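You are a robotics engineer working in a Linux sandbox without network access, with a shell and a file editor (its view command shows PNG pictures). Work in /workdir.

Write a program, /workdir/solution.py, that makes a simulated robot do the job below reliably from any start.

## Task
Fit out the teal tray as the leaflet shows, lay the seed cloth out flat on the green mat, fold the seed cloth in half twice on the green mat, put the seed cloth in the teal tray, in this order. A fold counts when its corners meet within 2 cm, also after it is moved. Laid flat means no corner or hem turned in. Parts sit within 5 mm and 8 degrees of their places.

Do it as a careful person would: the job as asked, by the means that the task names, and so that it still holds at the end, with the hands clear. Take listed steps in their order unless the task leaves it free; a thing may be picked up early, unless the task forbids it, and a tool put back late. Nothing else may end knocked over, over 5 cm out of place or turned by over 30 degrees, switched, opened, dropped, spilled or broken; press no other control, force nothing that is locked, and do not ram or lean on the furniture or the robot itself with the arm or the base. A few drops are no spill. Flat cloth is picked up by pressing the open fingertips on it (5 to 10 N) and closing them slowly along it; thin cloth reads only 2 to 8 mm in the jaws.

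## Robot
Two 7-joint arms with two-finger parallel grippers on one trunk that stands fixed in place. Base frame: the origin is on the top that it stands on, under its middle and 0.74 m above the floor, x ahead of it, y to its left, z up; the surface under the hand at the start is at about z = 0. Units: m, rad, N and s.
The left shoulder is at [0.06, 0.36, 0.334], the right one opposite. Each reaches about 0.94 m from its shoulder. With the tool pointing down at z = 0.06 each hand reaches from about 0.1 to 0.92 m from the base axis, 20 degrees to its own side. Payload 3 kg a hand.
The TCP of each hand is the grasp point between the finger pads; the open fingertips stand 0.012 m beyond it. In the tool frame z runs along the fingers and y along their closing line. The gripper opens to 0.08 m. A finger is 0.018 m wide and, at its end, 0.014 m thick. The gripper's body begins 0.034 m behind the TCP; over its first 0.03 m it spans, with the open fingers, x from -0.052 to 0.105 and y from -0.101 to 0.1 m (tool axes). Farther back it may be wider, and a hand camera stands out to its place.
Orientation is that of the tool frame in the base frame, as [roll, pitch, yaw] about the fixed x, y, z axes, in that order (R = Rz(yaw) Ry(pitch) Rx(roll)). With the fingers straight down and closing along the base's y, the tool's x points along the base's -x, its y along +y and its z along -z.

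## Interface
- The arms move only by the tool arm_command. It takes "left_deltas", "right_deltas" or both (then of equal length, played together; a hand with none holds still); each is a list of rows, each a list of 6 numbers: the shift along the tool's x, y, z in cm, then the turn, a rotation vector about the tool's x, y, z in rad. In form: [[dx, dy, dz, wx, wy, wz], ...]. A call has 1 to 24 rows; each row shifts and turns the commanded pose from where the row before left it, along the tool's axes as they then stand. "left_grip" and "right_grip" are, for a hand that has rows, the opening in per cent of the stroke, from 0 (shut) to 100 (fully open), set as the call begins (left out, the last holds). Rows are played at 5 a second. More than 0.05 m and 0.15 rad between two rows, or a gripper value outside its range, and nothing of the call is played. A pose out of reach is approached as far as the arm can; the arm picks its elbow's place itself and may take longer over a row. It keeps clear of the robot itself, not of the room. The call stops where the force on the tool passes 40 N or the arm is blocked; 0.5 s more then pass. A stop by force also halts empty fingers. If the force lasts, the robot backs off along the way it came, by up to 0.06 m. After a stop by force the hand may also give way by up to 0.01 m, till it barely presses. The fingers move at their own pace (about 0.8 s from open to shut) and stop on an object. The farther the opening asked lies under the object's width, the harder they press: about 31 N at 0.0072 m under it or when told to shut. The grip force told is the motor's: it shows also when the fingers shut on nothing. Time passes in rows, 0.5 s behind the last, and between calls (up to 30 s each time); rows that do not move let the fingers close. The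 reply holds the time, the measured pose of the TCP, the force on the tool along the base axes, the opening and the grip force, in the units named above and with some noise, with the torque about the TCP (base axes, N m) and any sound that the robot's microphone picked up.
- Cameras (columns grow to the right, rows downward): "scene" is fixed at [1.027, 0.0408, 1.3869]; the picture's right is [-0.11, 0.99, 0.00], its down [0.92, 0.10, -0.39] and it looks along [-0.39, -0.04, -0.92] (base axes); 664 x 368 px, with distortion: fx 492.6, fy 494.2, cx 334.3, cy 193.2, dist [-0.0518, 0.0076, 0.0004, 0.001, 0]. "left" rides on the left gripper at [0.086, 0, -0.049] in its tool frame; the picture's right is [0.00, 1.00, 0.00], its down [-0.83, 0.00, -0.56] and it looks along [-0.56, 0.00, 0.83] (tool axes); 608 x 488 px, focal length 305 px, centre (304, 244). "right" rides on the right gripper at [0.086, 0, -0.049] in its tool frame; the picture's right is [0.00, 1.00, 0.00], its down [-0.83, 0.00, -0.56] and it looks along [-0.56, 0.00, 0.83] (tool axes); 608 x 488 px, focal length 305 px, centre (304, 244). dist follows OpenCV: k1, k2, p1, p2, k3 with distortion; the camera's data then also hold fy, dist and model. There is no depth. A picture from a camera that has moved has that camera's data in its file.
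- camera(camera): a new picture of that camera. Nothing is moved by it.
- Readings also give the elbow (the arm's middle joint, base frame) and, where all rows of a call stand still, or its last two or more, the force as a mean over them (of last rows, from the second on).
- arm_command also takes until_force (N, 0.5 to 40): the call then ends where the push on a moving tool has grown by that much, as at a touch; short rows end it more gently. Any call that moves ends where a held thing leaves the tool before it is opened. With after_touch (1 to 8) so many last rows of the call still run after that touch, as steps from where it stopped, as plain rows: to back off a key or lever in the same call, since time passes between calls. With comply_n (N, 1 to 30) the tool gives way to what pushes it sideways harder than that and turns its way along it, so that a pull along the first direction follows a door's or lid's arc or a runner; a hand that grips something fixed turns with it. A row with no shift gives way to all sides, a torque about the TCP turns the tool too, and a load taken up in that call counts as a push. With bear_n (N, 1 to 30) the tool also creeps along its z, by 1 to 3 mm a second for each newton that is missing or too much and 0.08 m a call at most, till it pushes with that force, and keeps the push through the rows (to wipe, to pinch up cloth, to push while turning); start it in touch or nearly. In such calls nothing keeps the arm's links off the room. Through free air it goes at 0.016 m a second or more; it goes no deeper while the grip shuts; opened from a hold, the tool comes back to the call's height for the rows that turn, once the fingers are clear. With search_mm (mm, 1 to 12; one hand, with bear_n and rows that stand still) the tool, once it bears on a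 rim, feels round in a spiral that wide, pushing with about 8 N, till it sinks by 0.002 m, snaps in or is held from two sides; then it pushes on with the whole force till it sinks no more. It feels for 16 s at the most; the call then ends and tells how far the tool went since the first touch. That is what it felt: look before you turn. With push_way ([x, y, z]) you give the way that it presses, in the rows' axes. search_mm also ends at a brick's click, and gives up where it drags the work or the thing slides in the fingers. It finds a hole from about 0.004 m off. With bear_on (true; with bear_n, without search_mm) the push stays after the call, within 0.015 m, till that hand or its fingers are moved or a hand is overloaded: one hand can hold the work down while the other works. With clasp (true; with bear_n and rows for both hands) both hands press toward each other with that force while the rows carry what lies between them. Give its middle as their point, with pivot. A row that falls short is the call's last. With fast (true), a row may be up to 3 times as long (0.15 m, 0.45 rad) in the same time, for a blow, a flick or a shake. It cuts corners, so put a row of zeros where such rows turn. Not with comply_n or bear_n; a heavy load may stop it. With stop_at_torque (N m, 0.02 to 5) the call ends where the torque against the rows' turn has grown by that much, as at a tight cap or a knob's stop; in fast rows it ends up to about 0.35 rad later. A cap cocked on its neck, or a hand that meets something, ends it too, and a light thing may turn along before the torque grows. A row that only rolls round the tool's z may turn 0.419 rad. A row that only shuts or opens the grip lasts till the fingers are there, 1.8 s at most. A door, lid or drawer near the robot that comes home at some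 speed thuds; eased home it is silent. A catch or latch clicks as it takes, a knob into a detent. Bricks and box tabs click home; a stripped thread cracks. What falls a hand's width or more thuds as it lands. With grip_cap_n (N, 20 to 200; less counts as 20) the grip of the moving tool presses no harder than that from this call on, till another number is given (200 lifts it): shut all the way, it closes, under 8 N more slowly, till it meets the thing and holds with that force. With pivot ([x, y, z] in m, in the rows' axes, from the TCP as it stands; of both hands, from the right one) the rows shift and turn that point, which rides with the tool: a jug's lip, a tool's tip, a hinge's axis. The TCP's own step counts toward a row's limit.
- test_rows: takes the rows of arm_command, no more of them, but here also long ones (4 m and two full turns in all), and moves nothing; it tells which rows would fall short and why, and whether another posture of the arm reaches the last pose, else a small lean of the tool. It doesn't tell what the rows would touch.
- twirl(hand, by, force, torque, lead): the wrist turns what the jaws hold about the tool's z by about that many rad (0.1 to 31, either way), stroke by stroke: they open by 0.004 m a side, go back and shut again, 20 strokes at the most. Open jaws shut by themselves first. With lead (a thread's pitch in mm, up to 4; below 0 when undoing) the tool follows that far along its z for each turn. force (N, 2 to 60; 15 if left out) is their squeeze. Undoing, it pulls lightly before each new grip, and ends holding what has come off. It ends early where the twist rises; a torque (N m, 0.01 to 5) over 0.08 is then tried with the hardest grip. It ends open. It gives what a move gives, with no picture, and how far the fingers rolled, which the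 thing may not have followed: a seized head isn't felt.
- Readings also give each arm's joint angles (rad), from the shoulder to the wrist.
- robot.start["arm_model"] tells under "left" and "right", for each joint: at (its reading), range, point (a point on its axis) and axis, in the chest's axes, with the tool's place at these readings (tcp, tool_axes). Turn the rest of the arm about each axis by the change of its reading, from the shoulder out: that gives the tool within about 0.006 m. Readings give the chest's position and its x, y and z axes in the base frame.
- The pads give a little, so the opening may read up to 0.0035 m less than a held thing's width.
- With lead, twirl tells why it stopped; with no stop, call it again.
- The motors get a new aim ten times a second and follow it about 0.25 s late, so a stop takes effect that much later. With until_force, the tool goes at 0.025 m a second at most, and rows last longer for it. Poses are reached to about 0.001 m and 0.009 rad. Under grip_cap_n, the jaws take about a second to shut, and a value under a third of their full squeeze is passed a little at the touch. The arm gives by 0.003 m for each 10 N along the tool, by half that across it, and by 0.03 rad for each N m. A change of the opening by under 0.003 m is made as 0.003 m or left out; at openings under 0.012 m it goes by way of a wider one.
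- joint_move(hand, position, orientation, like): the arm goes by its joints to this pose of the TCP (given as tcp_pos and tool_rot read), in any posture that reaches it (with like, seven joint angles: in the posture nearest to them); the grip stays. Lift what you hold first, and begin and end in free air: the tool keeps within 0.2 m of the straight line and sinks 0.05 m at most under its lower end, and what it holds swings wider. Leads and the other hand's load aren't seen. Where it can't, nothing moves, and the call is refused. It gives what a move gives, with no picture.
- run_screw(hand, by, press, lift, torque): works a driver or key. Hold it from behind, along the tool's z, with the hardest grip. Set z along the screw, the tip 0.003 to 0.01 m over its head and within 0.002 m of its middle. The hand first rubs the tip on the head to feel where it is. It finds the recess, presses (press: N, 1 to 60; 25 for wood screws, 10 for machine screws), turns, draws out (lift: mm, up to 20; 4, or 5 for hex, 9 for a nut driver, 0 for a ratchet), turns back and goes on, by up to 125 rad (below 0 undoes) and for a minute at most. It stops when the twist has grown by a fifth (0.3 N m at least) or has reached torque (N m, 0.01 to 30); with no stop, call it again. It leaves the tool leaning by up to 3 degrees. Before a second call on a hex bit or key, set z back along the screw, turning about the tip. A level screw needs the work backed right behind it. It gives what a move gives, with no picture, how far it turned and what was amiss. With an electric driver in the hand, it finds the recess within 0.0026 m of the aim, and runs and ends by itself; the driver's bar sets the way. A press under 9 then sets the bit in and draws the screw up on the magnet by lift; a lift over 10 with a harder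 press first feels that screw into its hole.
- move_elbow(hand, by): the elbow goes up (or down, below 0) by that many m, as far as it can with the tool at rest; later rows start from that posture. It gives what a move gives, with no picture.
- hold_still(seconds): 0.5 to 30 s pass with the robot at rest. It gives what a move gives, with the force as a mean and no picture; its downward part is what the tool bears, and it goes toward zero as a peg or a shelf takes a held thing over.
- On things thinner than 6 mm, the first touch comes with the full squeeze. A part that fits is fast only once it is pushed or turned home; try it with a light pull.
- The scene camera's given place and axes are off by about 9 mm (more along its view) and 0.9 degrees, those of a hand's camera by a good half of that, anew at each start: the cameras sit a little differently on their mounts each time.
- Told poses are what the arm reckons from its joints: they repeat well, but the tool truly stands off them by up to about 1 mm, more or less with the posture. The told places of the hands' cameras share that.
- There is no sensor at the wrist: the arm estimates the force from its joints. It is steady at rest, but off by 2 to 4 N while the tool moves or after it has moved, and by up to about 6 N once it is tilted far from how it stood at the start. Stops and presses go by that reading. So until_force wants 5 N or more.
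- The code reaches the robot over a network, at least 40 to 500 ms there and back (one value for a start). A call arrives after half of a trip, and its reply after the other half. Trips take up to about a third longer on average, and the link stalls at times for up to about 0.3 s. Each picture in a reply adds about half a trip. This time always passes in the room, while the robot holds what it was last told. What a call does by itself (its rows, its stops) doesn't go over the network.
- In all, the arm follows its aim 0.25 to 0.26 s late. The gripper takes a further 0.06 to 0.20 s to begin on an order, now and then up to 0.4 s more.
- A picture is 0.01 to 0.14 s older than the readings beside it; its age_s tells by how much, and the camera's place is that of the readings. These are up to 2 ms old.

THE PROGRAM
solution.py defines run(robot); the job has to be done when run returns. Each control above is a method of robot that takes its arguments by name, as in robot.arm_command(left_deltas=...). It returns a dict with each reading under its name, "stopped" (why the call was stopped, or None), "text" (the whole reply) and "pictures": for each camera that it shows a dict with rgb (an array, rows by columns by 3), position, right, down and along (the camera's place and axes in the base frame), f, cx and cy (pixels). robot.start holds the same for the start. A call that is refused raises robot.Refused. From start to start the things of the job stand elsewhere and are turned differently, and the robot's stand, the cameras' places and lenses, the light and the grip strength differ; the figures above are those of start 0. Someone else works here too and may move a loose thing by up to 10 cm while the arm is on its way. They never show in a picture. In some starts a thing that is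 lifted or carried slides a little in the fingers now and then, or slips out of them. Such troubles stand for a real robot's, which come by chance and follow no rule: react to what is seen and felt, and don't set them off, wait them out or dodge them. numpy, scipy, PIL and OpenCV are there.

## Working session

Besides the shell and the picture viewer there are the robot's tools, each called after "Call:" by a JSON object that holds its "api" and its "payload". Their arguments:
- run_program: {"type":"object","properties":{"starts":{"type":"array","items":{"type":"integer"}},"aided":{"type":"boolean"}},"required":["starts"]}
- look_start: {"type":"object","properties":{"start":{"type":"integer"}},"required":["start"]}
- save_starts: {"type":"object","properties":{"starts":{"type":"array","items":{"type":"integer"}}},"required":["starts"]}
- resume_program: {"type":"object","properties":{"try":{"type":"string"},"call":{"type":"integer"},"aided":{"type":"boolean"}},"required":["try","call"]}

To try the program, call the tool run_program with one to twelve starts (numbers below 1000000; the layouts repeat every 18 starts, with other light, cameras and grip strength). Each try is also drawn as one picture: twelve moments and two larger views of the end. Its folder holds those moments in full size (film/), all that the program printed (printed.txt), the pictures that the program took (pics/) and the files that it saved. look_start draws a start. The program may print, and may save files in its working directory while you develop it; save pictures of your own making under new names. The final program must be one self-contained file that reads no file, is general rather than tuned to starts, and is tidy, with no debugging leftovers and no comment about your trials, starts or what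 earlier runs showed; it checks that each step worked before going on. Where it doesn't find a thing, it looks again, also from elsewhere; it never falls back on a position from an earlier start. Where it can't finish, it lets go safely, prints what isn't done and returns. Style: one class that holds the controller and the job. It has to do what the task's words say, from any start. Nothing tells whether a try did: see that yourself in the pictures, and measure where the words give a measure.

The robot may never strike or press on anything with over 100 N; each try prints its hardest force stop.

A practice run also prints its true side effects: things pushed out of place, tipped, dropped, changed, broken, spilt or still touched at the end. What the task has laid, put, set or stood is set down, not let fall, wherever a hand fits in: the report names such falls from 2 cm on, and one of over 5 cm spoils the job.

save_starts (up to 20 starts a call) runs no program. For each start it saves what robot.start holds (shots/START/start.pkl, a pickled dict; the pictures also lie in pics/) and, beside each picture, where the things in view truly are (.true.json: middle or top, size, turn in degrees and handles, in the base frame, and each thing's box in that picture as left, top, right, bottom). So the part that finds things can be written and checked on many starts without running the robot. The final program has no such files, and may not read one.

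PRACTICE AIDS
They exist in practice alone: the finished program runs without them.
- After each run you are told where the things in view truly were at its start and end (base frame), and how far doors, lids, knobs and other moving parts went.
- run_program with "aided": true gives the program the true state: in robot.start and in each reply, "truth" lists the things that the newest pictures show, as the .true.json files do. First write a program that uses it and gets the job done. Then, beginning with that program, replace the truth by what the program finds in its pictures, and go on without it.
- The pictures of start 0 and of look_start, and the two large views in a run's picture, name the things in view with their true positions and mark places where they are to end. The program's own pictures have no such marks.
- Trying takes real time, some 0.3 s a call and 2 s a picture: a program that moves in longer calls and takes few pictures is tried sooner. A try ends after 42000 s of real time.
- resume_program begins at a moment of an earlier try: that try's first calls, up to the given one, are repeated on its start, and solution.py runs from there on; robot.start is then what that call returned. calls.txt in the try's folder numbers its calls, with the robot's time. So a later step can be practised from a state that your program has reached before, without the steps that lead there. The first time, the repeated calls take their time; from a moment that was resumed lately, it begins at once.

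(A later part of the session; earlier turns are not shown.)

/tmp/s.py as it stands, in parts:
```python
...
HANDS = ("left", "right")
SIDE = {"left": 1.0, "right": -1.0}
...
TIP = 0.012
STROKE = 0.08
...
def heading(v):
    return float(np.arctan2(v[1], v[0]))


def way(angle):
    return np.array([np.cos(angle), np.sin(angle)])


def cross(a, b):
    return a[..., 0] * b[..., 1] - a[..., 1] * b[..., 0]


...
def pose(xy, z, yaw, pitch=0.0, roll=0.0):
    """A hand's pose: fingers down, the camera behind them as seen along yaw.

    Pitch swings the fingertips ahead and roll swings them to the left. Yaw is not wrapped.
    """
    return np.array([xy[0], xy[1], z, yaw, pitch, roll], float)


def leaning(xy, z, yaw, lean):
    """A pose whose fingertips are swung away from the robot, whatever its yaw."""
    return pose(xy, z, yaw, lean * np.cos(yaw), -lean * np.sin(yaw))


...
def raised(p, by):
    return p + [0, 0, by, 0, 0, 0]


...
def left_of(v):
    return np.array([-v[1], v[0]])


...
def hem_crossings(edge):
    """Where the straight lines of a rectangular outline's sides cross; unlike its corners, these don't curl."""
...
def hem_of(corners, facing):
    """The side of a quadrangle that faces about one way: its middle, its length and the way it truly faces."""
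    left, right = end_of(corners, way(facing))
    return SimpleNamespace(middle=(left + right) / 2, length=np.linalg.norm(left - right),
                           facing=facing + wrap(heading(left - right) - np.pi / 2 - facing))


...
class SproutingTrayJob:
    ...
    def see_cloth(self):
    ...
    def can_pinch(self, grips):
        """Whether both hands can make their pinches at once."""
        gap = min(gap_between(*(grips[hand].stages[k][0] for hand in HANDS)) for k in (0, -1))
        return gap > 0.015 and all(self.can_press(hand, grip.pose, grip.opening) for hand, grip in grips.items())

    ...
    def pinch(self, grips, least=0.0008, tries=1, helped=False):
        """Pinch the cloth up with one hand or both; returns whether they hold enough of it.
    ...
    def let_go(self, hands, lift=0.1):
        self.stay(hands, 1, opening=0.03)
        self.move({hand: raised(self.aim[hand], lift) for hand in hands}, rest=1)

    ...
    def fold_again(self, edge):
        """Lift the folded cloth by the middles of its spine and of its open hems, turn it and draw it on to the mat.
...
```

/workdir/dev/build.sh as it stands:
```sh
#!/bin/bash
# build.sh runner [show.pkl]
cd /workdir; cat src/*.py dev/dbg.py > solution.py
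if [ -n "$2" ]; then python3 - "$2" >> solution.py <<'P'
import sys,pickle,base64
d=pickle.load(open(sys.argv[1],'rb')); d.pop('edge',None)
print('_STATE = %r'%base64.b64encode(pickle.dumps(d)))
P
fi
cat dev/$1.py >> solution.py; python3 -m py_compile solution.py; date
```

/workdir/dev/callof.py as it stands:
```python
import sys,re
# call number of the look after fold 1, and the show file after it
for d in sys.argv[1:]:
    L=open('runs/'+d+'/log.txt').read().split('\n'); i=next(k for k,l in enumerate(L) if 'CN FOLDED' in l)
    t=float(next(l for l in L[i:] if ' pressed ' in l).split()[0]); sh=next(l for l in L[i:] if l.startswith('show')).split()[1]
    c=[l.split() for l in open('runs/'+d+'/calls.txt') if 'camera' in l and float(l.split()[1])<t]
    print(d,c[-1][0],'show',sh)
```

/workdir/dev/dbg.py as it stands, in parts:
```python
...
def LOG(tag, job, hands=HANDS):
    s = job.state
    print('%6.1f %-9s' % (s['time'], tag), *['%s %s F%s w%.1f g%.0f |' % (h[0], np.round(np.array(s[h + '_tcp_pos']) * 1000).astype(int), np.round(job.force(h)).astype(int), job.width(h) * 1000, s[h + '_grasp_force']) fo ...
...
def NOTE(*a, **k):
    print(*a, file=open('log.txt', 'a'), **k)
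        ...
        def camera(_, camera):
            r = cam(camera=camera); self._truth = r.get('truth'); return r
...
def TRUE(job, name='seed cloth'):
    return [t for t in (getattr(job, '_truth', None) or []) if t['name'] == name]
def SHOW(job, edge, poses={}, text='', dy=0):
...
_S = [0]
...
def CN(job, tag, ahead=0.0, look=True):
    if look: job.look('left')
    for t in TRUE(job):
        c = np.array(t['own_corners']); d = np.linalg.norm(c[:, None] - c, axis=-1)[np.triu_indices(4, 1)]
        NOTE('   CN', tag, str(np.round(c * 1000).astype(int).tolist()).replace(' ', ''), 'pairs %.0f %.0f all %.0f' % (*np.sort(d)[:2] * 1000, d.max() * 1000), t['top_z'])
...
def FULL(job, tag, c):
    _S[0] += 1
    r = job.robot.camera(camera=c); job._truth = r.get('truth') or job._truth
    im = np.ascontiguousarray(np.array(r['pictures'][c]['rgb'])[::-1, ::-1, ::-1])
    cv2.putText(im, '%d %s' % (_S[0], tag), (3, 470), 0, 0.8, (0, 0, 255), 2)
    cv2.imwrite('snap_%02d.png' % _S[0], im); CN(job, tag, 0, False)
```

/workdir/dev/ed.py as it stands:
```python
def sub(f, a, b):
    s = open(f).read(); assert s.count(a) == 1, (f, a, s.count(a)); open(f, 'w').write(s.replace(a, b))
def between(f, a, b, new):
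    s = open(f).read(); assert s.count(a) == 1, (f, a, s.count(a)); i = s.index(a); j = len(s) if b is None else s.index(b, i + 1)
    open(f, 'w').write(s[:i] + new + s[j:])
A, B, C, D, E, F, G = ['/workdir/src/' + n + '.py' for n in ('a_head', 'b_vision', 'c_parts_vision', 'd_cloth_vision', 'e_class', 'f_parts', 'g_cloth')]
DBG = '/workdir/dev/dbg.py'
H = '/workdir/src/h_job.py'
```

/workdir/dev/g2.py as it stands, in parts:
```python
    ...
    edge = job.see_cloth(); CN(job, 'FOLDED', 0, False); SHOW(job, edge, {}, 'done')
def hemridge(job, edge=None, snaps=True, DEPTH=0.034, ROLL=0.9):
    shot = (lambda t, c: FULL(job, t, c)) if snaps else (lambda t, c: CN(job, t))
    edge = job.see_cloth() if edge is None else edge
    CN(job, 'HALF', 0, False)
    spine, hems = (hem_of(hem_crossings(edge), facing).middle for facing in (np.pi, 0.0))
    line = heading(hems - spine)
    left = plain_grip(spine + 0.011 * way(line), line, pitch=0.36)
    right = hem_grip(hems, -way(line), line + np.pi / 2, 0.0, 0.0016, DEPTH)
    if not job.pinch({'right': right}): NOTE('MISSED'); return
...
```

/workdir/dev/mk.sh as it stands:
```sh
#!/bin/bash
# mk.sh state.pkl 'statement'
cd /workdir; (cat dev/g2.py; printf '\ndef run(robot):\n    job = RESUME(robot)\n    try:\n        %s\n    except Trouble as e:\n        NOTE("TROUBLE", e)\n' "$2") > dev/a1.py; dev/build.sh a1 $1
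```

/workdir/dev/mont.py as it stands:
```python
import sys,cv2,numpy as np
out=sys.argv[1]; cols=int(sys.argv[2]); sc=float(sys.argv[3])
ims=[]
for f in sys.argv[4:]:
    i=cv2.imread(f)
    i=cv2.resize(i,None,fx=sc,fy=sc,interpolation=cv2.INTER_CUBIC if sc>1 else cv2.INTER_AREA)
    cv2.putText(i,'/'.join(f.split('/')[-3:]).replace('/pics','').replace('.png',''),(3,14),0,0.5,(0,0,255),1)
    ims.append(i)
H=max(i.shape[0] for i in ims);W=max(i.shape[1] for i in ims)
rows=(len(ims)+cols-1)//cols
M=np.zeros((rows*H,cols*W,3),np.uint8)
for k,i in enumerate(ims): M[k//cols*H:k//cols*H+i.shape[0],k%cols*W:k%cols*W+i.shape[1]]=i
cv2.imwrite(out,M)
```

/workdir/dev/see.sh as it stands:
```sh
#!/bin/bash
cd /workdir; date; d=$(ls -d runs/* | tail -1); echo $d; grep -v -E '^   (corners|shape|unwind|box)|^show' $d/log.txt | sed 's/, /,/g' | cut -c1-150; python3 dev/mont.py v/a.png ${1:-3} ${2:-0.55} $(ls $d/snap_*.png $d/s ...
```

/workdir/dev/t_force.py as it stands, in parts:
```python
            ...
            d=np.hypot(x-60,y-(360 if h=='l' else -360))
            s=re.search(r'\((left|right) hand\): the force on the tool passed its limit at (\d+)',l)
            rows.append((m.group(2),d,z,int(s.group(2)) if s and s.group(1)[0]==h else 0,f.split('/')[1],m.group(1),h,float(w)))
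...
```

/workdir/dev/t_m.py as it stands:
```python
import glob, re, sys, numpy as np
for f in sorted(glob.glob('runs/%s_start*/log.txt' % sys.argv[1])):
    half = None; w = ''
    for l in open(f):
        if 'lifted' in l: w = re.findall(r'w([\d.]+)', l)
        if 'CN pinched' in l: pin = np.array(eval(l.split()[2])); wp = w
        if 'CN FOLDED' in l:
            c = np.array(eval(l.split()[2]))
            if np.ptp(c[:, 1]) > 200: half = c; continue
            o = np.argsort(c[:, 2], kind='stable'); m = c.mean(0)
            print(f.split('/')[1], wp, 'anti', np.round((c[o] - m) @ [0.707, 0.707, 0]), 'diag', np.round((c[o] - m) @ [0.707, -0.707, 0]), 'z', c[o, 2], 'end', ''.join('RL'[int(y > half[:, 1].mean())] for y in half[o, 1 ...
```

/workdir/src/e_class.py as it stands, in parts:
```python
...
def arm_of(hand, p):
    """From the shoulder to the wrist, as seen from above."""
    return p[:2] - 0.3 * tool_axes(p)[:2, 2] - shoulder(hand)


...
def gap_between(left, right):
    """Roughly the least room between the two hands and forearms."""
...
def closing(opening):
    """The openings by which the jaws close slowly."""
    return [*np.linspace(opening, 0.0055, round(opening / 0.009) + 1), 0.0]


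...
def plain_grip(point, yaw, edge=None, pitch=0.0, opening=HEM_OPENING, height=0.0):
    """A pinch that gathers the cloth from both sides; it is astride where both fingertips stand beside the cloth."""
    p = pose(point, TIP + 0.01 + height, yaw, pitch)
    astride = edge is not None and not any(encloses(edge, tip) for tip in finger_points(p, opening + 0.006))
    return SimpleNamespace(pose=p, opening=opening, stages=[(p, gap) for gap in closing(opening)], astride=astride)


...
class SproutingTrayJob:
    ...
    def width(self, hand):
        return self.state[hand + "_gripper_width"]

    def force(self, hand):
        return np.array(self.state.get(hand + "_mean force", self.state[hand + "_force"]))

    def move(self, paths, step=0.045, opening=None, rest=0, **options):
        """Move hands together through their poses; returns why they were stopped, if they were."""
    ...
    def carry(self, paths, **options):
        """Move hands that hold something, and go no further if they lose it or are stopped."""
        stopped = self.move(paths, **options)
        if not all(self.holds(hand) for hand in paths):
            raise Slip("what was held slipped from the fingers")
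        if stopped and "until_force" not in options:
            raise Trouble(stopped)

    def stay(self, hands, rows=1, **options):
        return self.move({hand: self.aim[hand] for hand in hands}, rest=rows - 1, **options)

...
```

View /workdir/v/a.png

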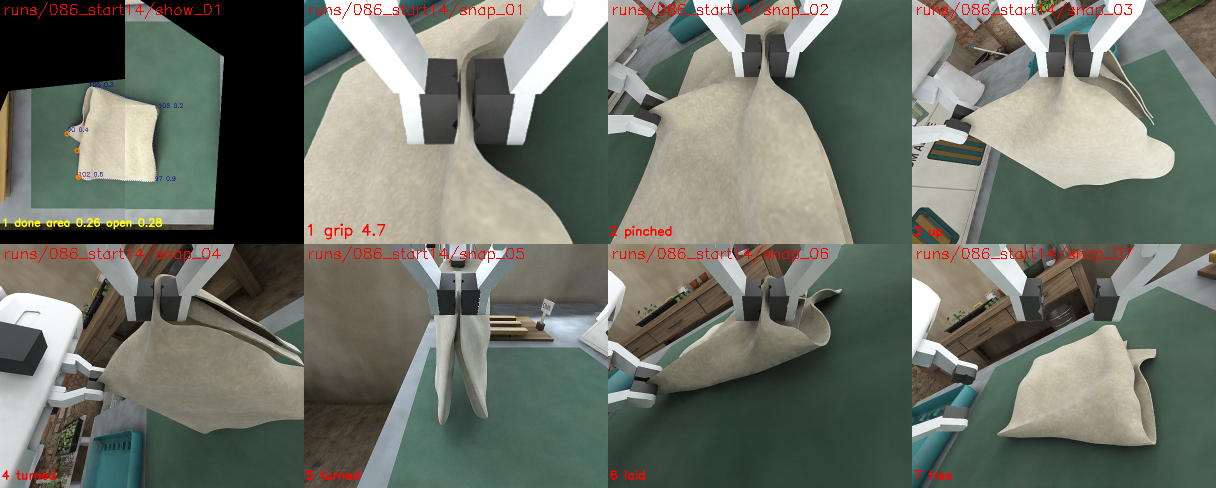

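```bash
cd /workdir && for s in 11 6 13 3 5 0; do echo start $s; grep -E "lifted|pinch |pressed| laid  " runs/077_start$s/log.txt | awk '/ laid  /{n=NR} {a[NR]=$0} END{for(i=1;i<=NR;i++) if (a[i] ~ / laid  / && a[i] ~ /l \[ ?4[78]/) {for(j=i-7;j<=i;j++) print a[j]; exit}}' | sed -E 's/ +/ /g; s/\| (stopped.{0,30}).*/\1/; s/rt[0-9]+//' | cut -c1-125; done
```

```text
start 11
 248.2 lifted l [529 205 25] F[ 0 -1 1] w2.4 g20 | r [534 -74 25] F[0 0 0] w2.7 g20 | 
 276.2 pressed l [474 56 16] F[0 1 3] w44.1 g0 | r [ 462 -324 301] F[-1 0 -1] w80.1 g0 | 
 284.6 pinch l [471 56 16] F[-2 1 7] w6.6 g7 | r [ 462 -324 301] F[-1 0 -1] w80.1 g0 | 
 285.8 lifted l [471 56 29] F[-1 0 1] w6.3 g7 | r [ 462 -324 301] F[-1 0 -1] w80.1 g0 | 
 295.7 pressed l [471 55 45] F[1 0 0] w6.3 g7 | r [593 56 17] F[ 0 -1 5] w69.9 g0 | 
 308.6 pinch l [471 55 45] F[1 0 0] w6.3 g7 | r [594 56 17] F[-1 1 8] w6.6 g7 | 
 309.7 lifted l [471 55 45] F[1 0 0] w6.3 g6 | r [593 55 27] F[ 0 0 -1] w6.3 g7 | 
 326.6 laid l [479 116 28] F[-1 0 0] w4.2 g20 | r [496 -6 28] F[0 0 0] w5.1 g20 | 
start 6
 404.1 lifted l [531 150 26] F[ 0 -3 0] w2.5 g21 | r [ 544 -124 25] F[0 3 1] w2.5 g21 | 
 428.8 pressed l [471 4 17] F[ 0 -1 4] w43.7 g0 | r [ 459 -376 300] F[0 2 2] w79.7 g0 | 
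 436.3 pinch l [469 5 17] F[2 0 2] w6.5 g3 | r [ 459 -376 300] F[0 2 2] w79.7 g0 stopped in row 2 (left hand): the hel
 437.2 lifted l [469 5 31] F[ 1 -1 1] w6.5 g4 | r [ 459 -376 300] F[0 2 2] w79.7 g0 | 
 447.9 pressed l [470 5 45] F[ 1 -1 0] w6.5 g3 | r [588 5 17] F[0 0 5] w69.8 g0 | 
 459.2 pinch l [470 5 45] F[ 1 -1 0] w6.5 g3 | r [591 5 17] F[-3 2 11] w6.3 g8 | 
 460.2 lifted l [470 4 45] F[ 1 -1 0] w6.5 g3 | r [590 4 28] F[-2 1 2] w6.1 g7 | 
 475.6 laid l [478 64 28] F[ 2 -1 0] w4.1 g21 | r [495 -56 29] F[1 2 3] w5.0 g20 | 
start 13
 247.9 lifted l [528 85 26] F[1 1 2] w2.3 g39 | r [ 494 -183 26] F[ 1 -1 1] w2.1 g39 | 
 275.4 pressed l [474 2 16] F[0 0 3] w43.9 g0 | r [ 460 -374 301] F[ 2 -1 1] w80.0 g0 | 
 282.6 pinch l [472 4 16] F[1 0 9] w3.5 g39 | r [ 460 -374 301] F[ 2 -1 1] w80.0 g0 | 
 283.5 lifted l [472 4 28] F[0 0 1] w3.4 g39 | r [ 460 -374 301] F[ 2 -1 1] w80.0 g0 | 
 292.9 pressed l [472 3 46] F[-1 0 1] w3.4 g39 | r [590 0 17] F[ 0 -1 4] w69.9 g0 | 
 302.8 pinch l [471 3 46] F[-1 1 1] w3.4 g39 | r [591 0 18] F[ 0 -2 3] w13.9 g0 stopped in row 2 (right hand): the he
 303.8 lifted l [471 3 46] F[-1 0 0] w3.4 g39 | r [591 -1 33] F[ 0 -1 2] w5.1 g6 | 
 319.4 laid l [479 64 29] F[ 0 -1 2] w3.5 g39 | r [496 -55 29] F[2 1 1] w5.1 g6 | 
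start 3
 343.1 lifted l [552 144 25] F[ 0 1 -1] w2.6 g28 | r [ 552 -129 25] F[ 0 -1 0] w2.3 g28 | 
 368.6 pressed l [475 5 16] F[-2 0 2] w43.9 g0 | r [ 463 -373 301] F[ 0 -1 1] w79.8 g0 | 
 375.9 pinch l [472 6 16] F[1 0 1] w7.0 g4 | r [ 463 -373 301] F[ 0 -1 1] w79.8 g0 stopped in row 2 (left hand): the hel
 376.9 lifted l [473 6 31] F[ 2 1 -3] w4.4 g18 | r [ 463 -373 301] F[ 0 -1 1] w79.8 g0 | 
 386.1 pressed l [473 6 45] F[0 0 1] w4.4 g17 | r [591 6 17] F[-1 -3 6] w69.7 g0 | 
 398.4 pinch l [473 6 45] F[0 0 0] w4.4 g17 | r [593 7 16] F[ 1 -1 7] w3.9 g28 | 
 399.4 lifted l [473 6 45] F[0 0 1] w4.4 g18 | r [592 6 28] F[ 0 0 -2] w3.9 g28 | 
 415.1 laid l [479 66 28] F[1 1 0] w4.4 g18 | r [496 -53 28] F[ 1 -2 0] w3.9 g28 | 
start 5
 221.9 lifted l [545 29 25] F[-1 0 1] w2.4 g40 | r [ 526 -247 26] F[0 1 1] w2.4 g41 | 
 247.9 pressed l [472 -95 16] F[-2 2 4] w44.0 g1 | r [ 458 -474 300] F[-2 0 1] w80.0 g0 | 
 256.4 pinch l [470 -95 16] F[-1 1 10] w3.2 g40 | r [ 458 -474 300] F[-2 0 1] w80.0 g0 | 
 257.3 lifted l [469 -93 26] F[-1 0 -1] w3.2 g41 | r [ 458 -474 300] F[-2 0 1] w80.0 g0 | 
 267.8 pressed l [470 -95 45] F[-2 2 -1] w3.2 g41 | r [590 -94 18] F[ 0 -1 4] w70.0 g0 | 
 277.3 pinch l [470 -96 45] F[-2 2 -1] w3.2 g41 | r [591 -93 19] F[-1 0 2] w13.6 g0 stopped in row 2 (right hand): the he
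 278.8 lifted l [470 -95 45] F[-2 2 -1] w3.2 g41 | r [592 -93 34] F[-1 0 2] w4.4 g40 | 
 294.1 laid l [477 -34 28] F[ 1 -1 1] w3.2 g41 | r [ 494 -156 29] F[ 0 3 -1] w4.0 g42 | 
start 0
 192.4 lifted l [537 111 25] F[ 1 0 -1] w2.4 g31 | r [ 486 -156 25] F[-1 -1 0] w2.4 g31 | 
 217.6 pressed l [470 6 16] F[-1 0 3] w43.8 g0 | r [ 458 -374 301] F[ 0 -1 0] w79.7 g0 | 
 224.9 pinch l [469 7 16] F[0 0 8] w3.5 g32 | r [ 458 -374 301] F[ 0 -1 0] w79.7 g0 | 
 225.9 lifted l [468 7 27] F[-1 1 1] w3.4 g31 | r [ 458 -374 301] F[ 0 -1 0] w79.7 g0 | 
 234.9 pressed l [469 5 45] F[-1 1 -1] w3.4 g31 | r [589 6 17] F[1 0 3] w69.6 g0 | 
 245.9 pinch l [469 5 45] F[0 1 0] w3.4 g31 | r [590 7 16] F[-2 -2 9] w5.7 g7 | 
 246.9 lifted l [469 5 45] F[-1 1 0] w3.4 g31 | r [588 6 26] F[ 0 0 -1] w5.2 g4 | 
 262.4 laid l [477 65 28] F[0 0 2] w3.4 g31 | r [494 -54 28] F[0 0 1] w5.2 g4 | 
```

```bash
cd /workdir && grep -n "grip_cap" src/*.py; python3 - <<'E'
import sys; sys.path.insert(0,'dev')
from ed import *
between(G, '        for stage in zip(*(grip.stages[1:] for grip in pressing.values())):', "        LOG('lifted', self)", '''        for stage in zip(*(grip.stages[1:] for grip in pressing.values())):
            self.move({hand: pose(p, self.aim[hand][2], *p[3:]) for hand, (p, _) in zip(pressing, stage)}, step=0.0112, rest=1,
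                      bear_n=force, **{hand + "_grip": 100 * gap / STROKE for hand, (_, gap) in zip(pressing, stage)})
            if any(np.linalg.norm(self.force(hand)) > 25 for hand in pressing) or "limit" in (self.state["stopped"] or ""):
                break
        LOG('pinch', self)
        self.stay(grips, 2, opening=0.0)
        self.move({hand: raised(self.aim[hand], 0.015) for hand in grips}, opening=0.0, rest=1)
''')
E
cat >> dev/g2.py <<'E'
def capped(job, cap=20):
    job.stay(HANDS, 1, grip_cap_n=cap)
    edge = job.see_cloth(); CN(job, 'HALF', 0, False)
    job.fold_again(edge)
    edge = job.see_cloth(); CN(job, 'FOLDED', 0, False); SHOW(job, edge, {}, 'done')
E
dev/mk.sh runs/077_start14/show_10.pkl 'capped(job)'; grep -h "FORCE" runs/05[34]_start*/log.txt | head -1 | cut -c1-400
```

```text
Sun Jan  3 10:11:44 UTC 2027
FORCE {'step': 0.004, 'until_force': 7} time: 60.3 | left_tcp_pos: [0.4784, 0.4009, 0.0172] | left_tool_rot: [3.138, 0.061, 3.086] | left_force: [-0.8, 0.0, 2.3] | left_torque: [0.06, -0.03, 0.26] | left_gripper_width: 0.0232 | left_grasp_force: 32.7 | left_joint angles: [0.115, 0.415, -0.098, 2.608, 0.571, 0.072, -0.597] | left_elbow: [0.262, 0.3449, 0.5901] | right_tcp_pos: [0.4999, -0.4961, 0.3
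```

Call:
{"api": "resume_program", "payload": {"try": "077_start14", "call": 159, "aided": true}}

```text
start 14: the program ran to its end; ended at 348 s after 48 calls; force stops 0; side effects: none; picture: runs/087_start14/film.png
truly, at the start (base frame, m): teal tray middle [0.507, 0.321, 0.016], turned 87.0 degrees; bamboo lath middle [0.511, -0.497, 0.011], turned 165.0 degrees; bamboo lath middle [0.546, -0.349, 0.022], turned 88.0 degrees; bamboo lath middle [0.548, -0.295, 0.022], turned 88.0 degrees; bamboo lath middle [0.549, -0.241, 0.022], turned 88.0 degrees; seed cloth middle [0.446, 0.018, 0.025], its own corners [[0.547, 0.01, 0.008], [0.459, 0.01, 0.001], [0.386, 0.028, 0.001], [0.476, -0.001, 0.039]], 16% lying open; green mat top [0.51, 0.005, 0.0], turned 90.0 degrees; teal tray top [0.514, 0.321, 0.016], turned 87.0 degrees; parts board middle [0.517, -0.321, 0.014], turned 88.0 degrees; leaflet middle [0.194, -0.019, 0.133], turned 93.0 degrees
truly, at the end (base frame, m): teal tray middle [0.507, 0.321, 0.016], turned 87.0 degrees; bamboo lath middle [0.511, -0.497, 0.011], turned 165.0 degrees; bamboo lath middle [0.546, -0.349, 0.022], turned 88.0 degrees; bamboo lath middle [0.548, -0.295, 0.022], turned 88.0 degrees; bamboo lath middle [0.549, -0.241, 0.022], turned 88.0 degrees; white seed label middle [0.379, -0.286, 0.049], turned 88.0 degrees; seed cloth middle [0.549, -0.004, 0.004], its own corners [[0.614, -0.083, 0.002], [0.614, -0.085, 0.009], [0.644, -0.059, 0.001], [0.625, -0.075, 0.006]], 28% lying open; green mat top [0.51, 0.005, 0.0], turned 90.0 degrees; teal tray top [0.514, 0.321, 0.016], turned 87.0 degrees; parts board middle [0.517, -0.321, 0.014], turned 88.0 degrees; leaflet middle [0.194, -0.019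, 0.133], turned 93.0 degrees
```

```bash
cd /workdir && dev/see.sh 1 0.8; python3 dev/t_m.py 087; cat runs/*/log.txt runs/*/calls.txt 2>/dev/null | grep -o "stopped in row.\{0,130\}" | sed -E 's/[0-9.]+/N/g; s/(left|right) hand/H/g; s/ rt.*//; s/\|.*//' | cut -c1-140 | sort | uniq -c | sort -rn | head -8
```

```text
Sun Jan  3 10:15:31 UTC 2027
runs/087_start14
   CN HALF [[613,-153,2],[615,-148,1],[613,168,1],[614,164,2]] pairs 4 5 all 321 0.009
 286.3 pressed   l [469   6  16] F[-1  0  5] w43.6 g0 | r [ 461 -375  300] F[1 1 0] w79.9 g0 |  rt14
 293.8 pinch     l [469   6  16] F[0 1 8] w4.0 g21 | r [ 461 -375  300] F[1 1 0] w79.9 g0 |  rt37
 295.9 lifted    l [469   6  28] F[-1  0  1] w4.0 g21 | r [ 461 -375  300] F[1 1 1] w79.9 g0 |  rt43
 305.8 pressed   l [469   5  45] F[0 0 1] w4.0 g20 | r [588   5  17] F[3 0 4] w69.8 g0 |  rt73
 316.2 pinch     l [469   5  46] F[0 0 1] w4.0 g21 | r [589   6  17] F[3 1 8] w12.8 g18 |  rt108
 318.9 lifted    l [469   5  45] F[-1  0  1] w4.0 g21 | r [588   5  28] F[2 0 0] w8.5 g18 |  rt117
   CN pinched [[612,-120,2],[613,-117,1],[607,141,1],[609,131,2]] pairs 3 10 all 261 0.05
   CN turned [[617,-66,33],[637,-68,32],[625,-51,10],[638,-66,32]] pairs 2 20 all 30 0.191
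 335.0 laid      l [478  65  29] F[-1 -1  0] w4.0 g21 | r [494 -55  29] F[0 0 0] w4.1 g19 |  rt185
   CN laid [[614,-83,2],[614,-85,8],[644,-59,1],[625,-76,6]] pairs 6 14 all 40 0.041
   CN FOLDED [[614,-83,2],[614,-85,9],[644,-59,1],[625,-75,6]] pairs 7 14 all 40 0.018
    525 stopped in row N (H): the force on the tool changed by as much as was asked; the commanded pose now li
    485 stopped in row N (H): the force on the tool changed by as much as was asked; the commanded pose now l
     86 stopped in row N (H): the held thing left the tool; the commanded pose is now the measured one
     18 stopped in row N (H): the force on the tool passed its limit at N N (the readings are from after the 
     12 stopped in row N (H): the force on the tool passed its limit at N N (the readings are from after the
     11 stopped in row N (H): the force on the tool passed its limit at N N (the readings']
      9 stopped in row N (H): the force on the tool changed by as much as was asked; the commanded pose now 
      8 stopped in row N (H): the arm was blocked (forearm on something outside); the commanded pose is now the measured oneTraceback (most recent call last):
  File "/workdir/dev/t_m.py", line 11, in <module>
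    print(f.split('/')[1], wp, 'anti', np.round((c[o] - m) @ [0.707, 0.707, 0]), 'diag', np.round((c[o] - m) @ [0.707, -0.707, 0]), 'z', c[o, 2], 'end', ''.join('RL'[int(y > half[:, 1].mean())] for y in half[o, 1]), 'drawn in', np.abs(pin - half)[o, 1])
                                                                                                                                                                                                           ~~~~^^^^^^
TypeError: 'NoneType' object is not subscriptable
```

```bash
cd /workdir && sed -i "s/if 'CN FOLDED' in l:/if 'CN FOLDED' in l or 'CN HALF' in l:/" dev/t_m.py && cat >> dev/g2.py <<'E'
def HEMV(job, tag, c='right'):
    _S[0] += 1
    r = job.robot.camera(camera=c); job._truth = r.get('truth') or job._truth
    im = cv2.resize(np.ascontiguousarray(np.array(r['pictures'][c]['rgb'])[::-1, ::-1, ::-1][30:335, 114:494]), (608, 488))
    cv2.putText(im, '%d %s w%.1f' % (_S[0], tag, 1000 * job.width(c)), (3, 470), 0, 1.0, (0, 0, 255), 2)
    cv2.imwrite('snap_%02d.png' % _S[0], im); CN(job, tag, 0, False)
def finish(job, left, line, dz):
    span = np.linalg.norm((job.aim["left"] - job.aim["right"])[:2])
    middle, turn = left.pose[:2] + span / 2 * way(line), line + np.pi / 2
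    def both(point, z, yaw, pitch, lean=0.0, lying=0.0):
        poses = {hand: leaning(point + SIDE[hand] * span / 2 * left_of(way(yaw)), z, yaw - SIDE[hand] * np.pi / 2, lean) + [0, 0, 0, 0, pitch, 0] for hand in HANDS}
        poses["left"][:3] += dz * np.array([-lying, 0.0, 1 - lying])
        return poses
    def through(*stops): return {hand: [both(*stop)[hand] for stop in stops] for hand in HANDS}
    def ahead(by): return job.mat[:2] + [by, 0.0]
    job.carry(through((middle, 0.1, turn, 0.4), (middle, 0.17, turn, 0.4)), step=0.015, rest=1)
    job.carry(through(*((middle + k * (ahead(0.12) - middle), 0.17, (1 - k) * turn, 0.4) for k in np.linspace(0, 1, 9)[1:])), step=0.02, rest=3)
    FULL(job, 'turned', 'right')
    job.carry(through((ahead(0.25), 0.17, 0.0, 0.33, 0.3), (ahead(0.25), 0.095, 0.0, 0.33, 0.3)), step=0.02, rest=2)
    job.carry(through((ahead(0.2), 0.065, 0.0, 0.33, 0.3, 0.3), (ahead(0.04), 0.035, 0.0, 0.33, 0.2, 0.8), (ahead(-0.015), 0.026, 0.0, 0.33, 0.15, 1.0)), step=0.015)
    CN(job, 'laid'); job.let_go(HANDS)
    edge = job.see_cloth(); CN(job, 'FOLDED', 0, False); SHOW(job, edge, {}, 'done')
def regrip(job, edge=None, OPEN=0.03, H=0.055, DOWN=0.025, INSET=0.012):
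    edge = job.see_cloth() if edge is None else edge
    CN(job, 'HALF', 0, False)
    spine, hems = (hem_of(hem_crossings(edge), facing).middle for facing in (np.pi, 0.0))
    line = heading(hems - spine)
    left = plain_grip(spine + 0.011 * way(line), line, pitch=0.33)
    right = plain_grip(hems - INSET * way(line), line + np.pi, pitch=0.33, opening=OPEN)
    if not job.pinch({'left': left, 'right': right}): NOTE('MISSED'); return
    HEMV(job, 'top')
    job.carry({'left': pose(left.pose, H - 0.005, line, 0.33), 'right': pose(right.pose, H, line + np.pi, 0.33)}, step=0.01, rest=1); HEMV(job, 'ridge')
    job.stay(['right'], 2, opening=0.05); HEMV(job, 'open')
    job.move({'right': pose(right.pose[:2] - 0.006 * way(line), H - DOWN, line + np.pi, 0.33)}, step=0.01, rest=1); HEMV(job, 'down')
    for gap in closing(0.05)[1:]: job.stay(['right'], 1, opening=gap)
    HEMV(job, 'pinched')
    finish(job, left, line, 0.005)
E
dev/mk.sh runs/077_start14/show_10.pkl 'regrip(job)'
```

```text
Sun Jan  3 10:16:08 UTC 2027
```

Call:
{"api": "resume_program", "payload": {"try": "077_start14", "call": 159, "aided": true}}

```text
start 14: the program ran to its end; ended at 302 s after 17 calls; force stops 0; side effects: none; picture: runs/088_start14/film.png
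truly, at the start (base frame, m): teal tray middle [0.507, 0.321, 0.016], turned 87.0 degrees; bamboo lath middle [0.511, -0.497, 0.011], turned 165.0 degrees; bamboo lath middle [0.546, -0.349, 0.022], turned 88.0 degrees; bamboo lath middle [0.548, -0.295, 0.022], turned 88.0 degrees; bamboo lath middle [0.549, -0.241, 0.022], turned 88.0 degrees; seed cloth middle [0.446, 0.018, 0.025], its own corners [[0.547, 0.01, 0.008], [0.459, 0.01, 0.001], [0.386, 0.028, 0.001], [0.476, -0.001, 0.039]], 16% lying open; green mat top [0.51, 0.005, 0.0], turned 90.0 degrees; teal tray top [0.514, 0.321, 0.016], turned 87.0 degrees; parts board middle [0.517, -0.321, 0.014], turned 88.0 degrees; leaflet middle [0.194, -0.019, 0.133], turned 93.0 degrees
truly, at the end (base frame, m): teal tray middle [0.507, 0.321, 0.016], turned 87.0 degrees; bamboo lath middle [0.511, -0.497, 0.011], turned 165.0 degrees; bamboo lath middle [0.546, -0.349, 0.022], turned 88.0 degrees; bamboo lath middle [0.548, -0.295, 0.022], turned 88.0 degrees; bamboo lath middle [0.549, -0.241, 0.022], turned 88.0 degrees; white seed label middle [0.379, -0.286, 0.049], turned 88.0 degrees; seed cloth middle [0.537, 0.007, 0.003], its own corners [[0.61, -0.138, 0.002], [0.605, -0.143, 0.001], [0.601, 0.163, 0.001], [0.604, 0.156, 0.002]], 47% lying open; green mat top [0.51, 0.005, 0.0], turned 90.0 degrees; teal tray top [0.514, 0.321, 0.016], turned 87.0 degrees; leaflet middle [0.194, -0.019, 0.133], turned 93.0 degrees; parts board middle [0.517, -0.321, 0.014], turned 88.0 degrees
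```

```bash
cd /workdir && dev/see.sh 4 0.5; python3 dev/t_m.py 088
```

```text
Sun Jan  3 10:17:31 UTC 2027
runs/088_start14
   CN HALF [[613,-153,2],[615,-148,1],[613,168,1],[614,164,2]] pairs 4 5 all 321 0.009
 285.4 pressed   l [470   6  17] F[-1  0  5] w43.6 g0 | r [601   5  17] F[2 0 4] w30.1 g0 |  rt13
 291.5 pinch     l [469   5  17] F[ 0 -1  8] w13.0 g0 | r [602   5  17] F[2 1 7] w0.0 g25 |  rt32
 298.5 lifted    l [468   6  28] F[-1  1 -2] w4.7 g10 | r [601   4  29] F[2 0 0] w0.0 g26 |  rt54
MISSEDTraceback (most recent call last):
  File "/workdir/dev/mont.py", line 9, in <module>
    H=max(i.shape[0] for i in ims);W=max(i.shape[1] for i in ims)
ValueError: max() iterable argument is empty
```

View /workdir/v/a.png

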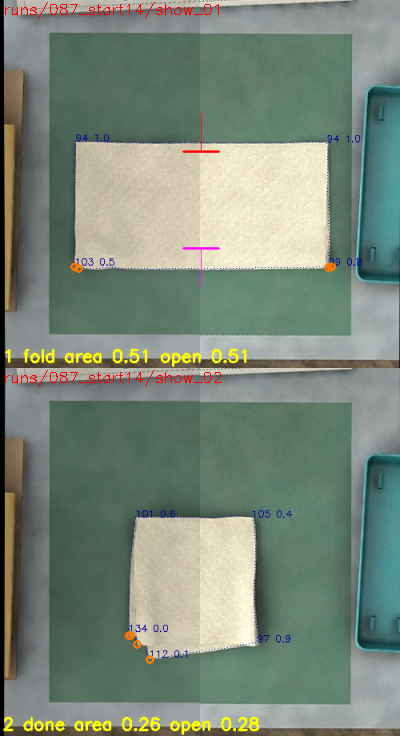

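```bash
cd /workdir && sed -i 's/^cd \/workdir; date;/cd \/workdir; rm -f v\/a.png; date;/' dev/see.sh && dev/mk.sh runs/077_start14/show_10.pkl 'regrip(job, OPEN=0.041, INSET=0.02, H=0.048, DOWN=0.02)'
```

```text
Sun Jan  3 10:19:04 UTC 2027
```

Call:
{"api": "resume_program", "payload": {"try": "077_start14", "call": 159, "aided": true}}

```text
start 14: the program ran to its end; ended at 338 s after 44 calls; force stops 0; side effects: none; picture: runs/089_start14/film.png
truly, at the start (base frame, m): teal tray middle [0.507, 0.321, 0.016], turned 87.0 degrees; bamboo lath middle [0.511, -0.497, 0.011], turned 165.0 degrees; bamboo lath middle [0.546, -0.349, 0.022], turned 88.0 degrees; bamboo lath middle [0.548, -0.295, 0.022], turned 88.0 degrees; bamboo lath middle [0.549, -0.241, 0.022], turned 88.0 degrees; seed cloth middle [0.446, 0.018, 0.025], its own corners [[0.547, 0.01, 0.008], [0.459, 0.01, 0.001], [0.386, 0.028, 0.001], [0.476, -0.001, 0.039]], 16% lying open; green mat top [0.51, 0.005, 0.0], turned 90.0 degrees; teal tray top [0.514, 0.321, 0.016], turned 87.0 degrees; parts board middle [0.517, -0.321, 0.014], turned 88.0 degrees; leaflet middle [0.194, -0.019, 0.133], turned 93.0 degrees
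truly, at the end (base frame, m): teal tray middle [0.507, 0.321, 0.016], turned 87.0 degrees; bamboo lath middle [0.511, -0.497, 0.011], turned 165.0 degrees; bamboo lath middle [0.546, -0.349, 0.022], turned 88.0 degrees; bamboo lath middle [0.548, -0.295, 0.022], turned 88.0 degrees; bamboo lath middle [0.549, -0.241, 0.022], turned 88.0 degrees; white seed label middle [0.379, -0.286, 0.049], turned 88.0 degrees; seed cloth middle [0.552, -0.007, 0.004], its own corners [[0.611, -0.088, 0.002], [0.636, -0.071, 0.004], [0.638, -0.075, 0.005], [0.621, -0.082, 0.002]], 27% lying open; green mat top [0.51, 0.005, 0.0], turned 90.0 degrees; teal tray top [0.514, 0.321, 0.016], turned 87.0 degrees; parts board middle [0.517, -0.321, 0.014], turned 88.0 degrees; leaflet middle [0.194, -0.019, 0.133], turned 93.0 degrees
```

```bash
cd /workdir && dev/see.sh 4 0.5; python3 dev/t_m.py 089
```

```text
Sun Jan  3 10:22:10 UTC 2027
runs/089_start14
   CN HALF [[613,-153,2],[615,-148,1],[613,168,1],[614,164,2]] pairs 4 5 all 321 0.009
 285.5 pressed   l [471   5  17] F[0 0 5] w43.6 g0 | r [593   5  17] F[3 1 5] w41.0 g0 |  rt13
 294.7 pinch     l [469   5  16] F[0 0 8] w5.6 g5 | r [594   6  17] F[-1 -1  8] w2.2 g33 |  rt35
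 296.9 lifted    l [468   6  27] F[-1  0  0] w5.6 g4 | r [593   5  28] F[ 2  1 -1] w2.2 g33 |  rt40
   CN top [[612,-135,2],[607,-142,1],[605,160,1],[611,145,1]] pairs 9 16 all 302 0.03
   CN ridge [[612,-132,2],[607,-139,1],[603,154,1],[610,139,1]] pairs 9 17 all 293 0.049
   CN open [[612,-131,2],[607,-138,1],[603,154,1],[610,139,1]] pairs 9 17 all 292 0.044
   CN down [[612,-131,2],[607,-138,1],[603,154,1],[610,139,1]] pairs 9 17 all 292 0.044
   CN pinched [[619,-120,1],[608,-133,1],[606,146,1],[613,131,1]] pairs 17 17 all 279 0.044
   CN turned [[629,-81,30],[637,-54,12],[637,-67,8],[650,-68,27]] pairs 14 23 all 33 0.184
   CN laid [[615,-86,2],[639,-68,4],[640,-72,5],[623,-80,2]] pairs 4 10 all 30 0.039
   CN FOLDED [[611,-88,2],[636,-71,4],[638,-75,5],[621,-82,2]] pairs 5 12 all 30 0.029
089_start14 ['5.6', '2.2'] anti [-17.  -6.  12.  11.] diag [-5. -2.  1.  5.] z [2 2 4 5] end RLRL drawn in [33 33 15 22]
```

View /workdir/v/a.png

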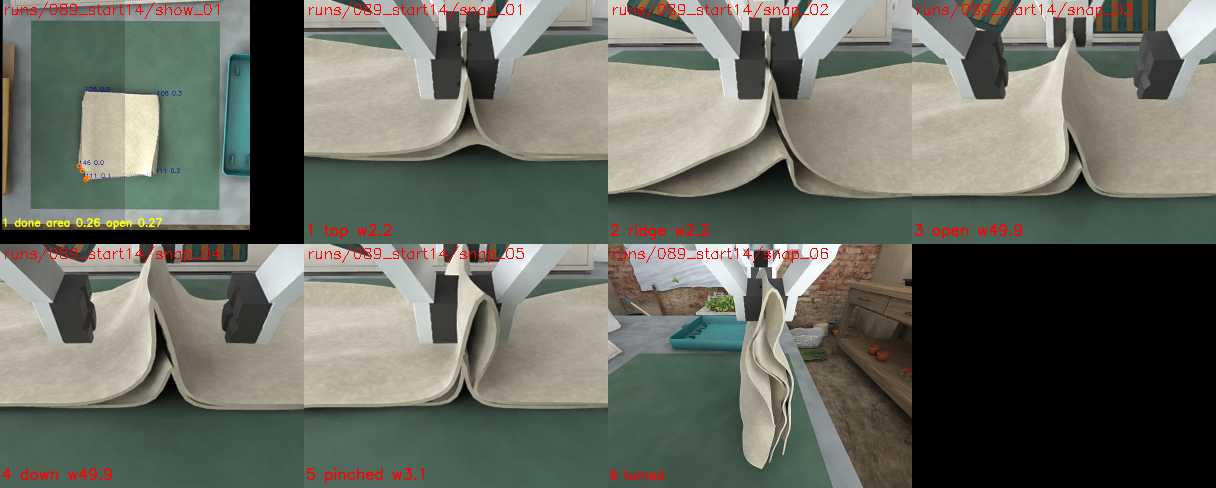

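```bash
cd /workdir && cp dev/g2.py dev/old/g2_089.py && python3 - <<'E'
import re
s=open('dev/g2.py').read()
for n in ('zlay','ylay','flap2','hemridge','capped','finish','regrip','SIDEV'):
    s=re.sub(r'(?ms)^def %s\(.*?(?=^def |\Z)'%n,'',s)
open('dev/g2.py','w').write(s)
E
cat >> dev/g2.py <<'E'
def swung(xy, z, yaw, by): return pose(xy, z, yaw, way(yaw) @ by, cross(way(yaw), by))
def rlay(job, edge=None, snaps=True, IN=0.026, INSET=0.032, OPEN=0.036, ZR=0.024):
    shot = (lambda t, c: FULL(job, t, c)) if snaps else (lambda t, c: CN(job, t))
    edge = job.see_cloth() if edge is None else edge
    CN(job, 'HALF', 0, False)
    c = hem_crossings(edge); m = job.mat[:2]
    fr, rr, rl, fl = (c[np.argmax(c @ way(a * np.pi / 4))] for a in (-1, -3, 3, 1))
    t = heading(rl - rr + fl - fr); u0 = way(t); v0 = left_of(u0); W = (rl - fl) @ v0
    right = plain_grip(fl + IN * way(t + 0.75 * np.pi), t + 0.75 * np.pi, edge, opening=STROKE); right.astride = True
    left = plain_grip(rl - INSET * u0 - 0.011 * v0, t - np.pi / 2, pitch=0.35, opening=OPEN)
    grips = {'left': left, 'right': right}
    NOTE('can', job.can_pinch(grips), gap_between(left.pose, right.pose), t, W)
    if not job.pinch(grips, tries=2): NOTE('MISSED'); return
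    if snaps: HEMV(job, 'grip'); HEMV(job, 'grip', 'left')
    lead = INSET + OPEN / 2 - 0.024
    def both(P, z, yaw, beta, lean=0.0, out=1.0):
        u = way(yaw); v = left_of(u); L = np.array([lean, 0.0])
        r = swung(P + IN * way(yaw + 0.75 * np.pi), z, yaw + 0.75 * np.pi, L + 0.25 * out * v)
        l = swung(P + (W - 0.011) * v - (0.024 + lead * np.cos(beta)) * u, z - lead * np.sin(beta), yaw - np.pi / 2, L - 0.35 * v)
        return {'left': l, 'right': r}
    def through(*stops):
        NOTE('   gaps', [round(1000 * gap_between(*both(*q).values())) for q in stops])
        return {h: [both(*q)[h] for q in stops] for h in HANDS}
    def centred(point, yaw): return point - W / 2 * left_of(way(yaw)) + 0.02 * way(yaw)
    def ahead(by): return centred(m + [by, 0.0], 0.0)
    H = np.pi / 2
    job.carry(through((fl - 0.02 * u0, 0.06, t, 0.6, 0, 0.3), (fl - 0.09 * u0, 0.16, t, 1.2, 0, 1), (centred(m + [0.03, 0.03], t), 0.32, t, H)), step=0.02)
    job.carry(through(*((centred(m + [0.03 + 0.09 * k, 0.03 * (1 - k)], (1 - k) * t), 0.32, (1 - k) * t, H) for k in np.linspace(0, 1, 9)[1:])), step=0.02, rest=2); shot('turned', 'right')
    job.carry(through((ahead(0.25), 0.31, 0, H, 0.3), (ahead(0.25), 0.22, 0, H, 0.3)), step=0.02, rest=2)
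    job.carry(through((ahead(0.2), 0.15, 0, 1.8, 0.2), (ahead(0.1), 0.12, 0, 2.2), (ahead(-0.11), 0.11, 0, 2.3)), step=0.02, rest=1); shot('drawn', 'left')
    k = np.array(TRUE(job)[0]['own_corners']); far = k[np.argsort(k[:, 0])[2:]].mean(0)[:2]
    flap = 0.157 - 0.024
    job.carry(through(*[(far - [flap + (flap - 0.004) * np.cos(a), 0], 0.85 * flap * np.sin(a) + TIP + 0.005, 0, np.pi - a) for a in np.radians((90, 112, 135))]), step=0.02, rest=1); shot('over', 'left')
    job.carry(through((far - [0.017, 0], 0.052, 0, 0.4, 0, 0.6), (far, ZR, 0, 0, 0, 0.3)), step=0.012, rest=1)
    if snaps: HEMV(job, 'laid')
    job.stay(HANDS, 2, opening=0.03)
    job.move({h: raised(job.aim[h], 0.04) for h in HANDS}, step=0.012, rest=1); shot('free', 'right'); shot('free', 'left')
    edge = job.see_cloth(); CN(job, 'FOLDED', 0, False); SHOW(job, edge, {}, 'done')
E
dev/mk.sh runs/077_start14/show_10.pkl 'rlay(job)'
```

```text
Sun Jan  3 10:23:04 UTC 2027
```

Call:
{"api": "resume_program", "payload": {"try": "077_start14", "call": 159, "aided": true}}

```text
start 14: the program ran to its end; ended at 289 s after 9 calls; force stops 0; side effects: none; picture: runs/090_start14/film.png
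truly, at the start (base frame, m): teal tray middle [0.507, 0.321, 0.016], turned 87.0 degrees; bamboo lath middle [0.511, -0.497, 0.011], turned 165.0 degrees; bamboo lath middle [0.546, -0.349, 0.022], turned 88.0 degrees; bamboo lath middle [0.548, -0.295, 0.022], turned 88.0 degrees; bamboo lath middle [0.549, -0.241, 0.022], turned 88.0 degrees; seed cloth middle [0.446, 0.018, 0.025], its own corners [[0.547, 0.01, 0.008], [0.459, 0.01, 0.001], [0.386, 0.028, 0.001], [0.476, -0.001, 0.039]], 16% lying open; green mat top [0.51, 0.005, 0.0], turned 90.0 degrees; teal tray top [0.514, 0.321, 0.016], turned 87.0 degrees; parts board middle [0.517, -0.321, 0.014], turned 88.0 degrees; leaflet middle [0.194, -0.019, 0.133], turned 93.0 degrees
truly, at the end (base frame, m): teal tray middle [0.507, 0.321, 0.016], turned 87.0 degrees; bamboo lath middle [0.511, -0.497, 0.011], turned 165.0 degrees; bamboo lath middle [0.546, -0.349, 0.022], turned 88.0 degrees; bamboo lath middle [0.548, -0.295, 0.022], turned 88.0 degrees; bamboo lath middle [0.549, -0.241, 0.022], turned 88.0 degrees; white seed label middle [0.379, -0.286, 0.049], turned 88.0 degrees; seed cloth middle [0.541, 0.007, 0.002], its own corners [[0.613, -0.153, 0.002], [0.615, -0.148, 0.001], [0.613, 0.168, 0.001], [0.614, 0.164, 0.002]], 51% lying open; green mat top [0.51, 0.005, 0.0], turned 90.0 degrees; teal tray top [0.514, 0.321, 0.016], turned 87.0 degrees; leaflet middle [0.194, -0.019, 0.133], turned 93.0 degrees
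```

```bash
cd /workdir && dev/see.sh 3 0.6
```

```text
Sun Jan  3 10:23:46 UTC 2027
runs/090_start14
   CN HALF [[613,-153,2],[615,-148,1],[613,168,1],[614,164,2]] pairs 4 5 all 321 0.009
can False 0.013899065608238038 1.5721969604492188 0.1555928013147132
 283.8 SHORT left [0.469 0.131 0.142 0.001 0.35  0.   ] off 34 [-0.46 -0.01  0.85  2.69 -0.74  0.19  1.1 ] [0.1329,0.3268,0.651]  || left hand out of 
 286.3 SHORT left [0.469 0.131 0.047 0.001 0.35  0.   ] off 100 [-0.45  0.09  0.82  2.63 -1.04  0.22  1.35] [0.163,0.3431,0.6441]  || left hand out of
 286.3 SHORT right [0.595 0.147 0.047 3.928 0.    0.   ] off 63 [-0.    1.59  1.56  1.27 -1.58  1.55 -2.66] [0.3762,-0.279,0.327]  || left hand out of
   NOT THERE
MISSEDTraceback (most recent call last):
  File "/workdir/dev/mont.py", line 9, in <module>
    H=max(i.shape[0] for i in ims);W=max(i.shape[1] for i in ims)
ValueError: max() iterable argument is empty
```

View /workdir/v/a.png

```text
The path /workdir/v/a.png does not exist. Please provide a valid path.
```

```bash
cd /workdir && grep SHORT runs/090_start14/log.txt | sed 's/.*||//' | cut -c1-330 | head -2; grep -n "def fk\|def ik\|arm_model" dev/*.py | head
```

```text
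 left hand out of reach, approached as far as the arm can: row 22 (row 22: the arm would meet the other arm; short by 0.033 m and 0.0 rad) left joints allow a turn about the tool's z of: [1.222, -0.524] right joints allow a turn about the tool's z of: [0.0, -0.873]
 left hand out of reach, approached as far as the arm can: row 1 (row 1: the arm would meet the other arm; short by 0.021 m and 0.0 rad) left joints allow a turn about the tool's z of: [1.222, -0.175] right joints allow a turn about the tool's z of: [4.712, -0.873]
```

```bash
cd /workdir && python3 - <<'E'
import glob; exec(''.join(open(f).read() for f in sorted(glob.glob('src/*.py'))))
for ang in (0.35, 0.5, 0.65, 0.8):
  for dl, ar in ((0, 0.785), (-0.25, 0.785), (0.25, 0.785), (0, 0.65)):
    o = []
    for yc in (-0.095, 0.005, 0.055):
        t = np.pi / 2 - ang; u = way(t); v = left_of(u); c = np.array([0.545, yc - 0.015])
        fl = c + 0.157 * u - 0.079 * v; rl = fl + 0.157 * v
        r = pose(fl + 0.026 * way(t + np.pi / 2 + ar), 0.016, t + np.pi / 2 + ar); l = pose(rl - 0.032 * u - 0.011 * v, 0.016, t - np.pi / 2 + dl, 0.35)
        o.append('gap %3.0f reach %.2f %.3f |' % (1000 * gap_between(l, r), np.linalg.norm(arm_of('left', l)), np.linalg.norm(arm_of('right', r))))
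    print(ang, dl, ar, *o, 'tw %.2f' % (r[3] - heading(arm_of('right', r))))
E
python3 dev/callof.py 077_start14 | sed -n 6,11p
```

```text
0.35 0 0.785 gap  14 reach 0.47 0.690 | gap  14 reach 0.42 0.747 | gap  14 reach 0.40 0.779 | tw 2.86
0.35 -0.25 0.785 gap   9 reach 0.47 0.690 | gap   9 reach 0.42 0.747 | gap   9 reach 0.40 0.779 | tw 2.86
0.35 0.25 0.785 gap  22 reach 0.48 0.690 | gap  22 reach 0.42 0.747 | gap  22 reach 0.40 0.779 | tw 2.86
0.35 0 0.65 gap  14 reach 0.47 0.691 | gap  14 reach 0.42 0.748 | gap  14 reach 0.40 0.780 | tw 2.72
0.5 0 0.785 gap  14 reach 0.48 0.695 | gap  14 reach 0.43 0.749 | gap  14 reach 0.42 0.780 | tw 2.74
0.5 -0.25 0.785 gap   9 reach 0.49 0.695 | gap   9 reach 0.44 0.749 | gap   9 reach 0.42 0.780 | tw 2.74
0.5 0.25 0.785 gap  22 reach 0.49 0.695 | gap  22 reach 0.44 0.749 | gap  22 reach 0.42 0.780 | tw 2.74
0.5 0 0.65 gap  14 reach 0.48 0.696 | gap  14 reach 0.43 0.751 | gap  14 reach 0.42 0.781 | tw 2.60
0.65 0 0.785 gap  14 reach 0.50 0.697 | gap  14 reach 0.46 0.749 | gap  14 reach 0.44 0.778 | tw 2.62
0.65 -0.25 0.785 gap   9 reach 0.51 0.697 | gap   9 reach 0.47 0.749 | gap   9 reach 0.45 0.778 | tw 2.62
0.65 0.25 0.785 gap  22 reach 0.50 0.697 | gap  22 reach 0.45 0.749 | gap  22 reach 0.44 0.778 | tw 2.62
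0.65 0 0.65 gap  14 reach 0.50 0.698 | gap  14 reach 0.46 0.750 | gap  14 reach 0.44 0.780 | tw 2.48
0.8 0 0.785 gap  14 reach 0.53 0.696 | gap  14 reach 0.48 0.745 | gap  14 reach 0.47 0.773 | tw 2.50
0.8 -0.25 0.785 gap   9 reach 0.54 0.696 | gap   9 reach 0.50 0.745 | gap   9 reach 0.49 0.773 | tw 2.50
0.8 0.25 0.785 gap  22 reach 0.52 0.696 | gap  22 reach 0.48 0.745 | gap  22 reach 0.46 0.773 | tw 2.50
0.8 0 0.65 gap  14 reach 0.53 0.698 | gap  14 reach 0.48 0.747 | gap  14 reach 0.47 0.776 | tw 2.36
```

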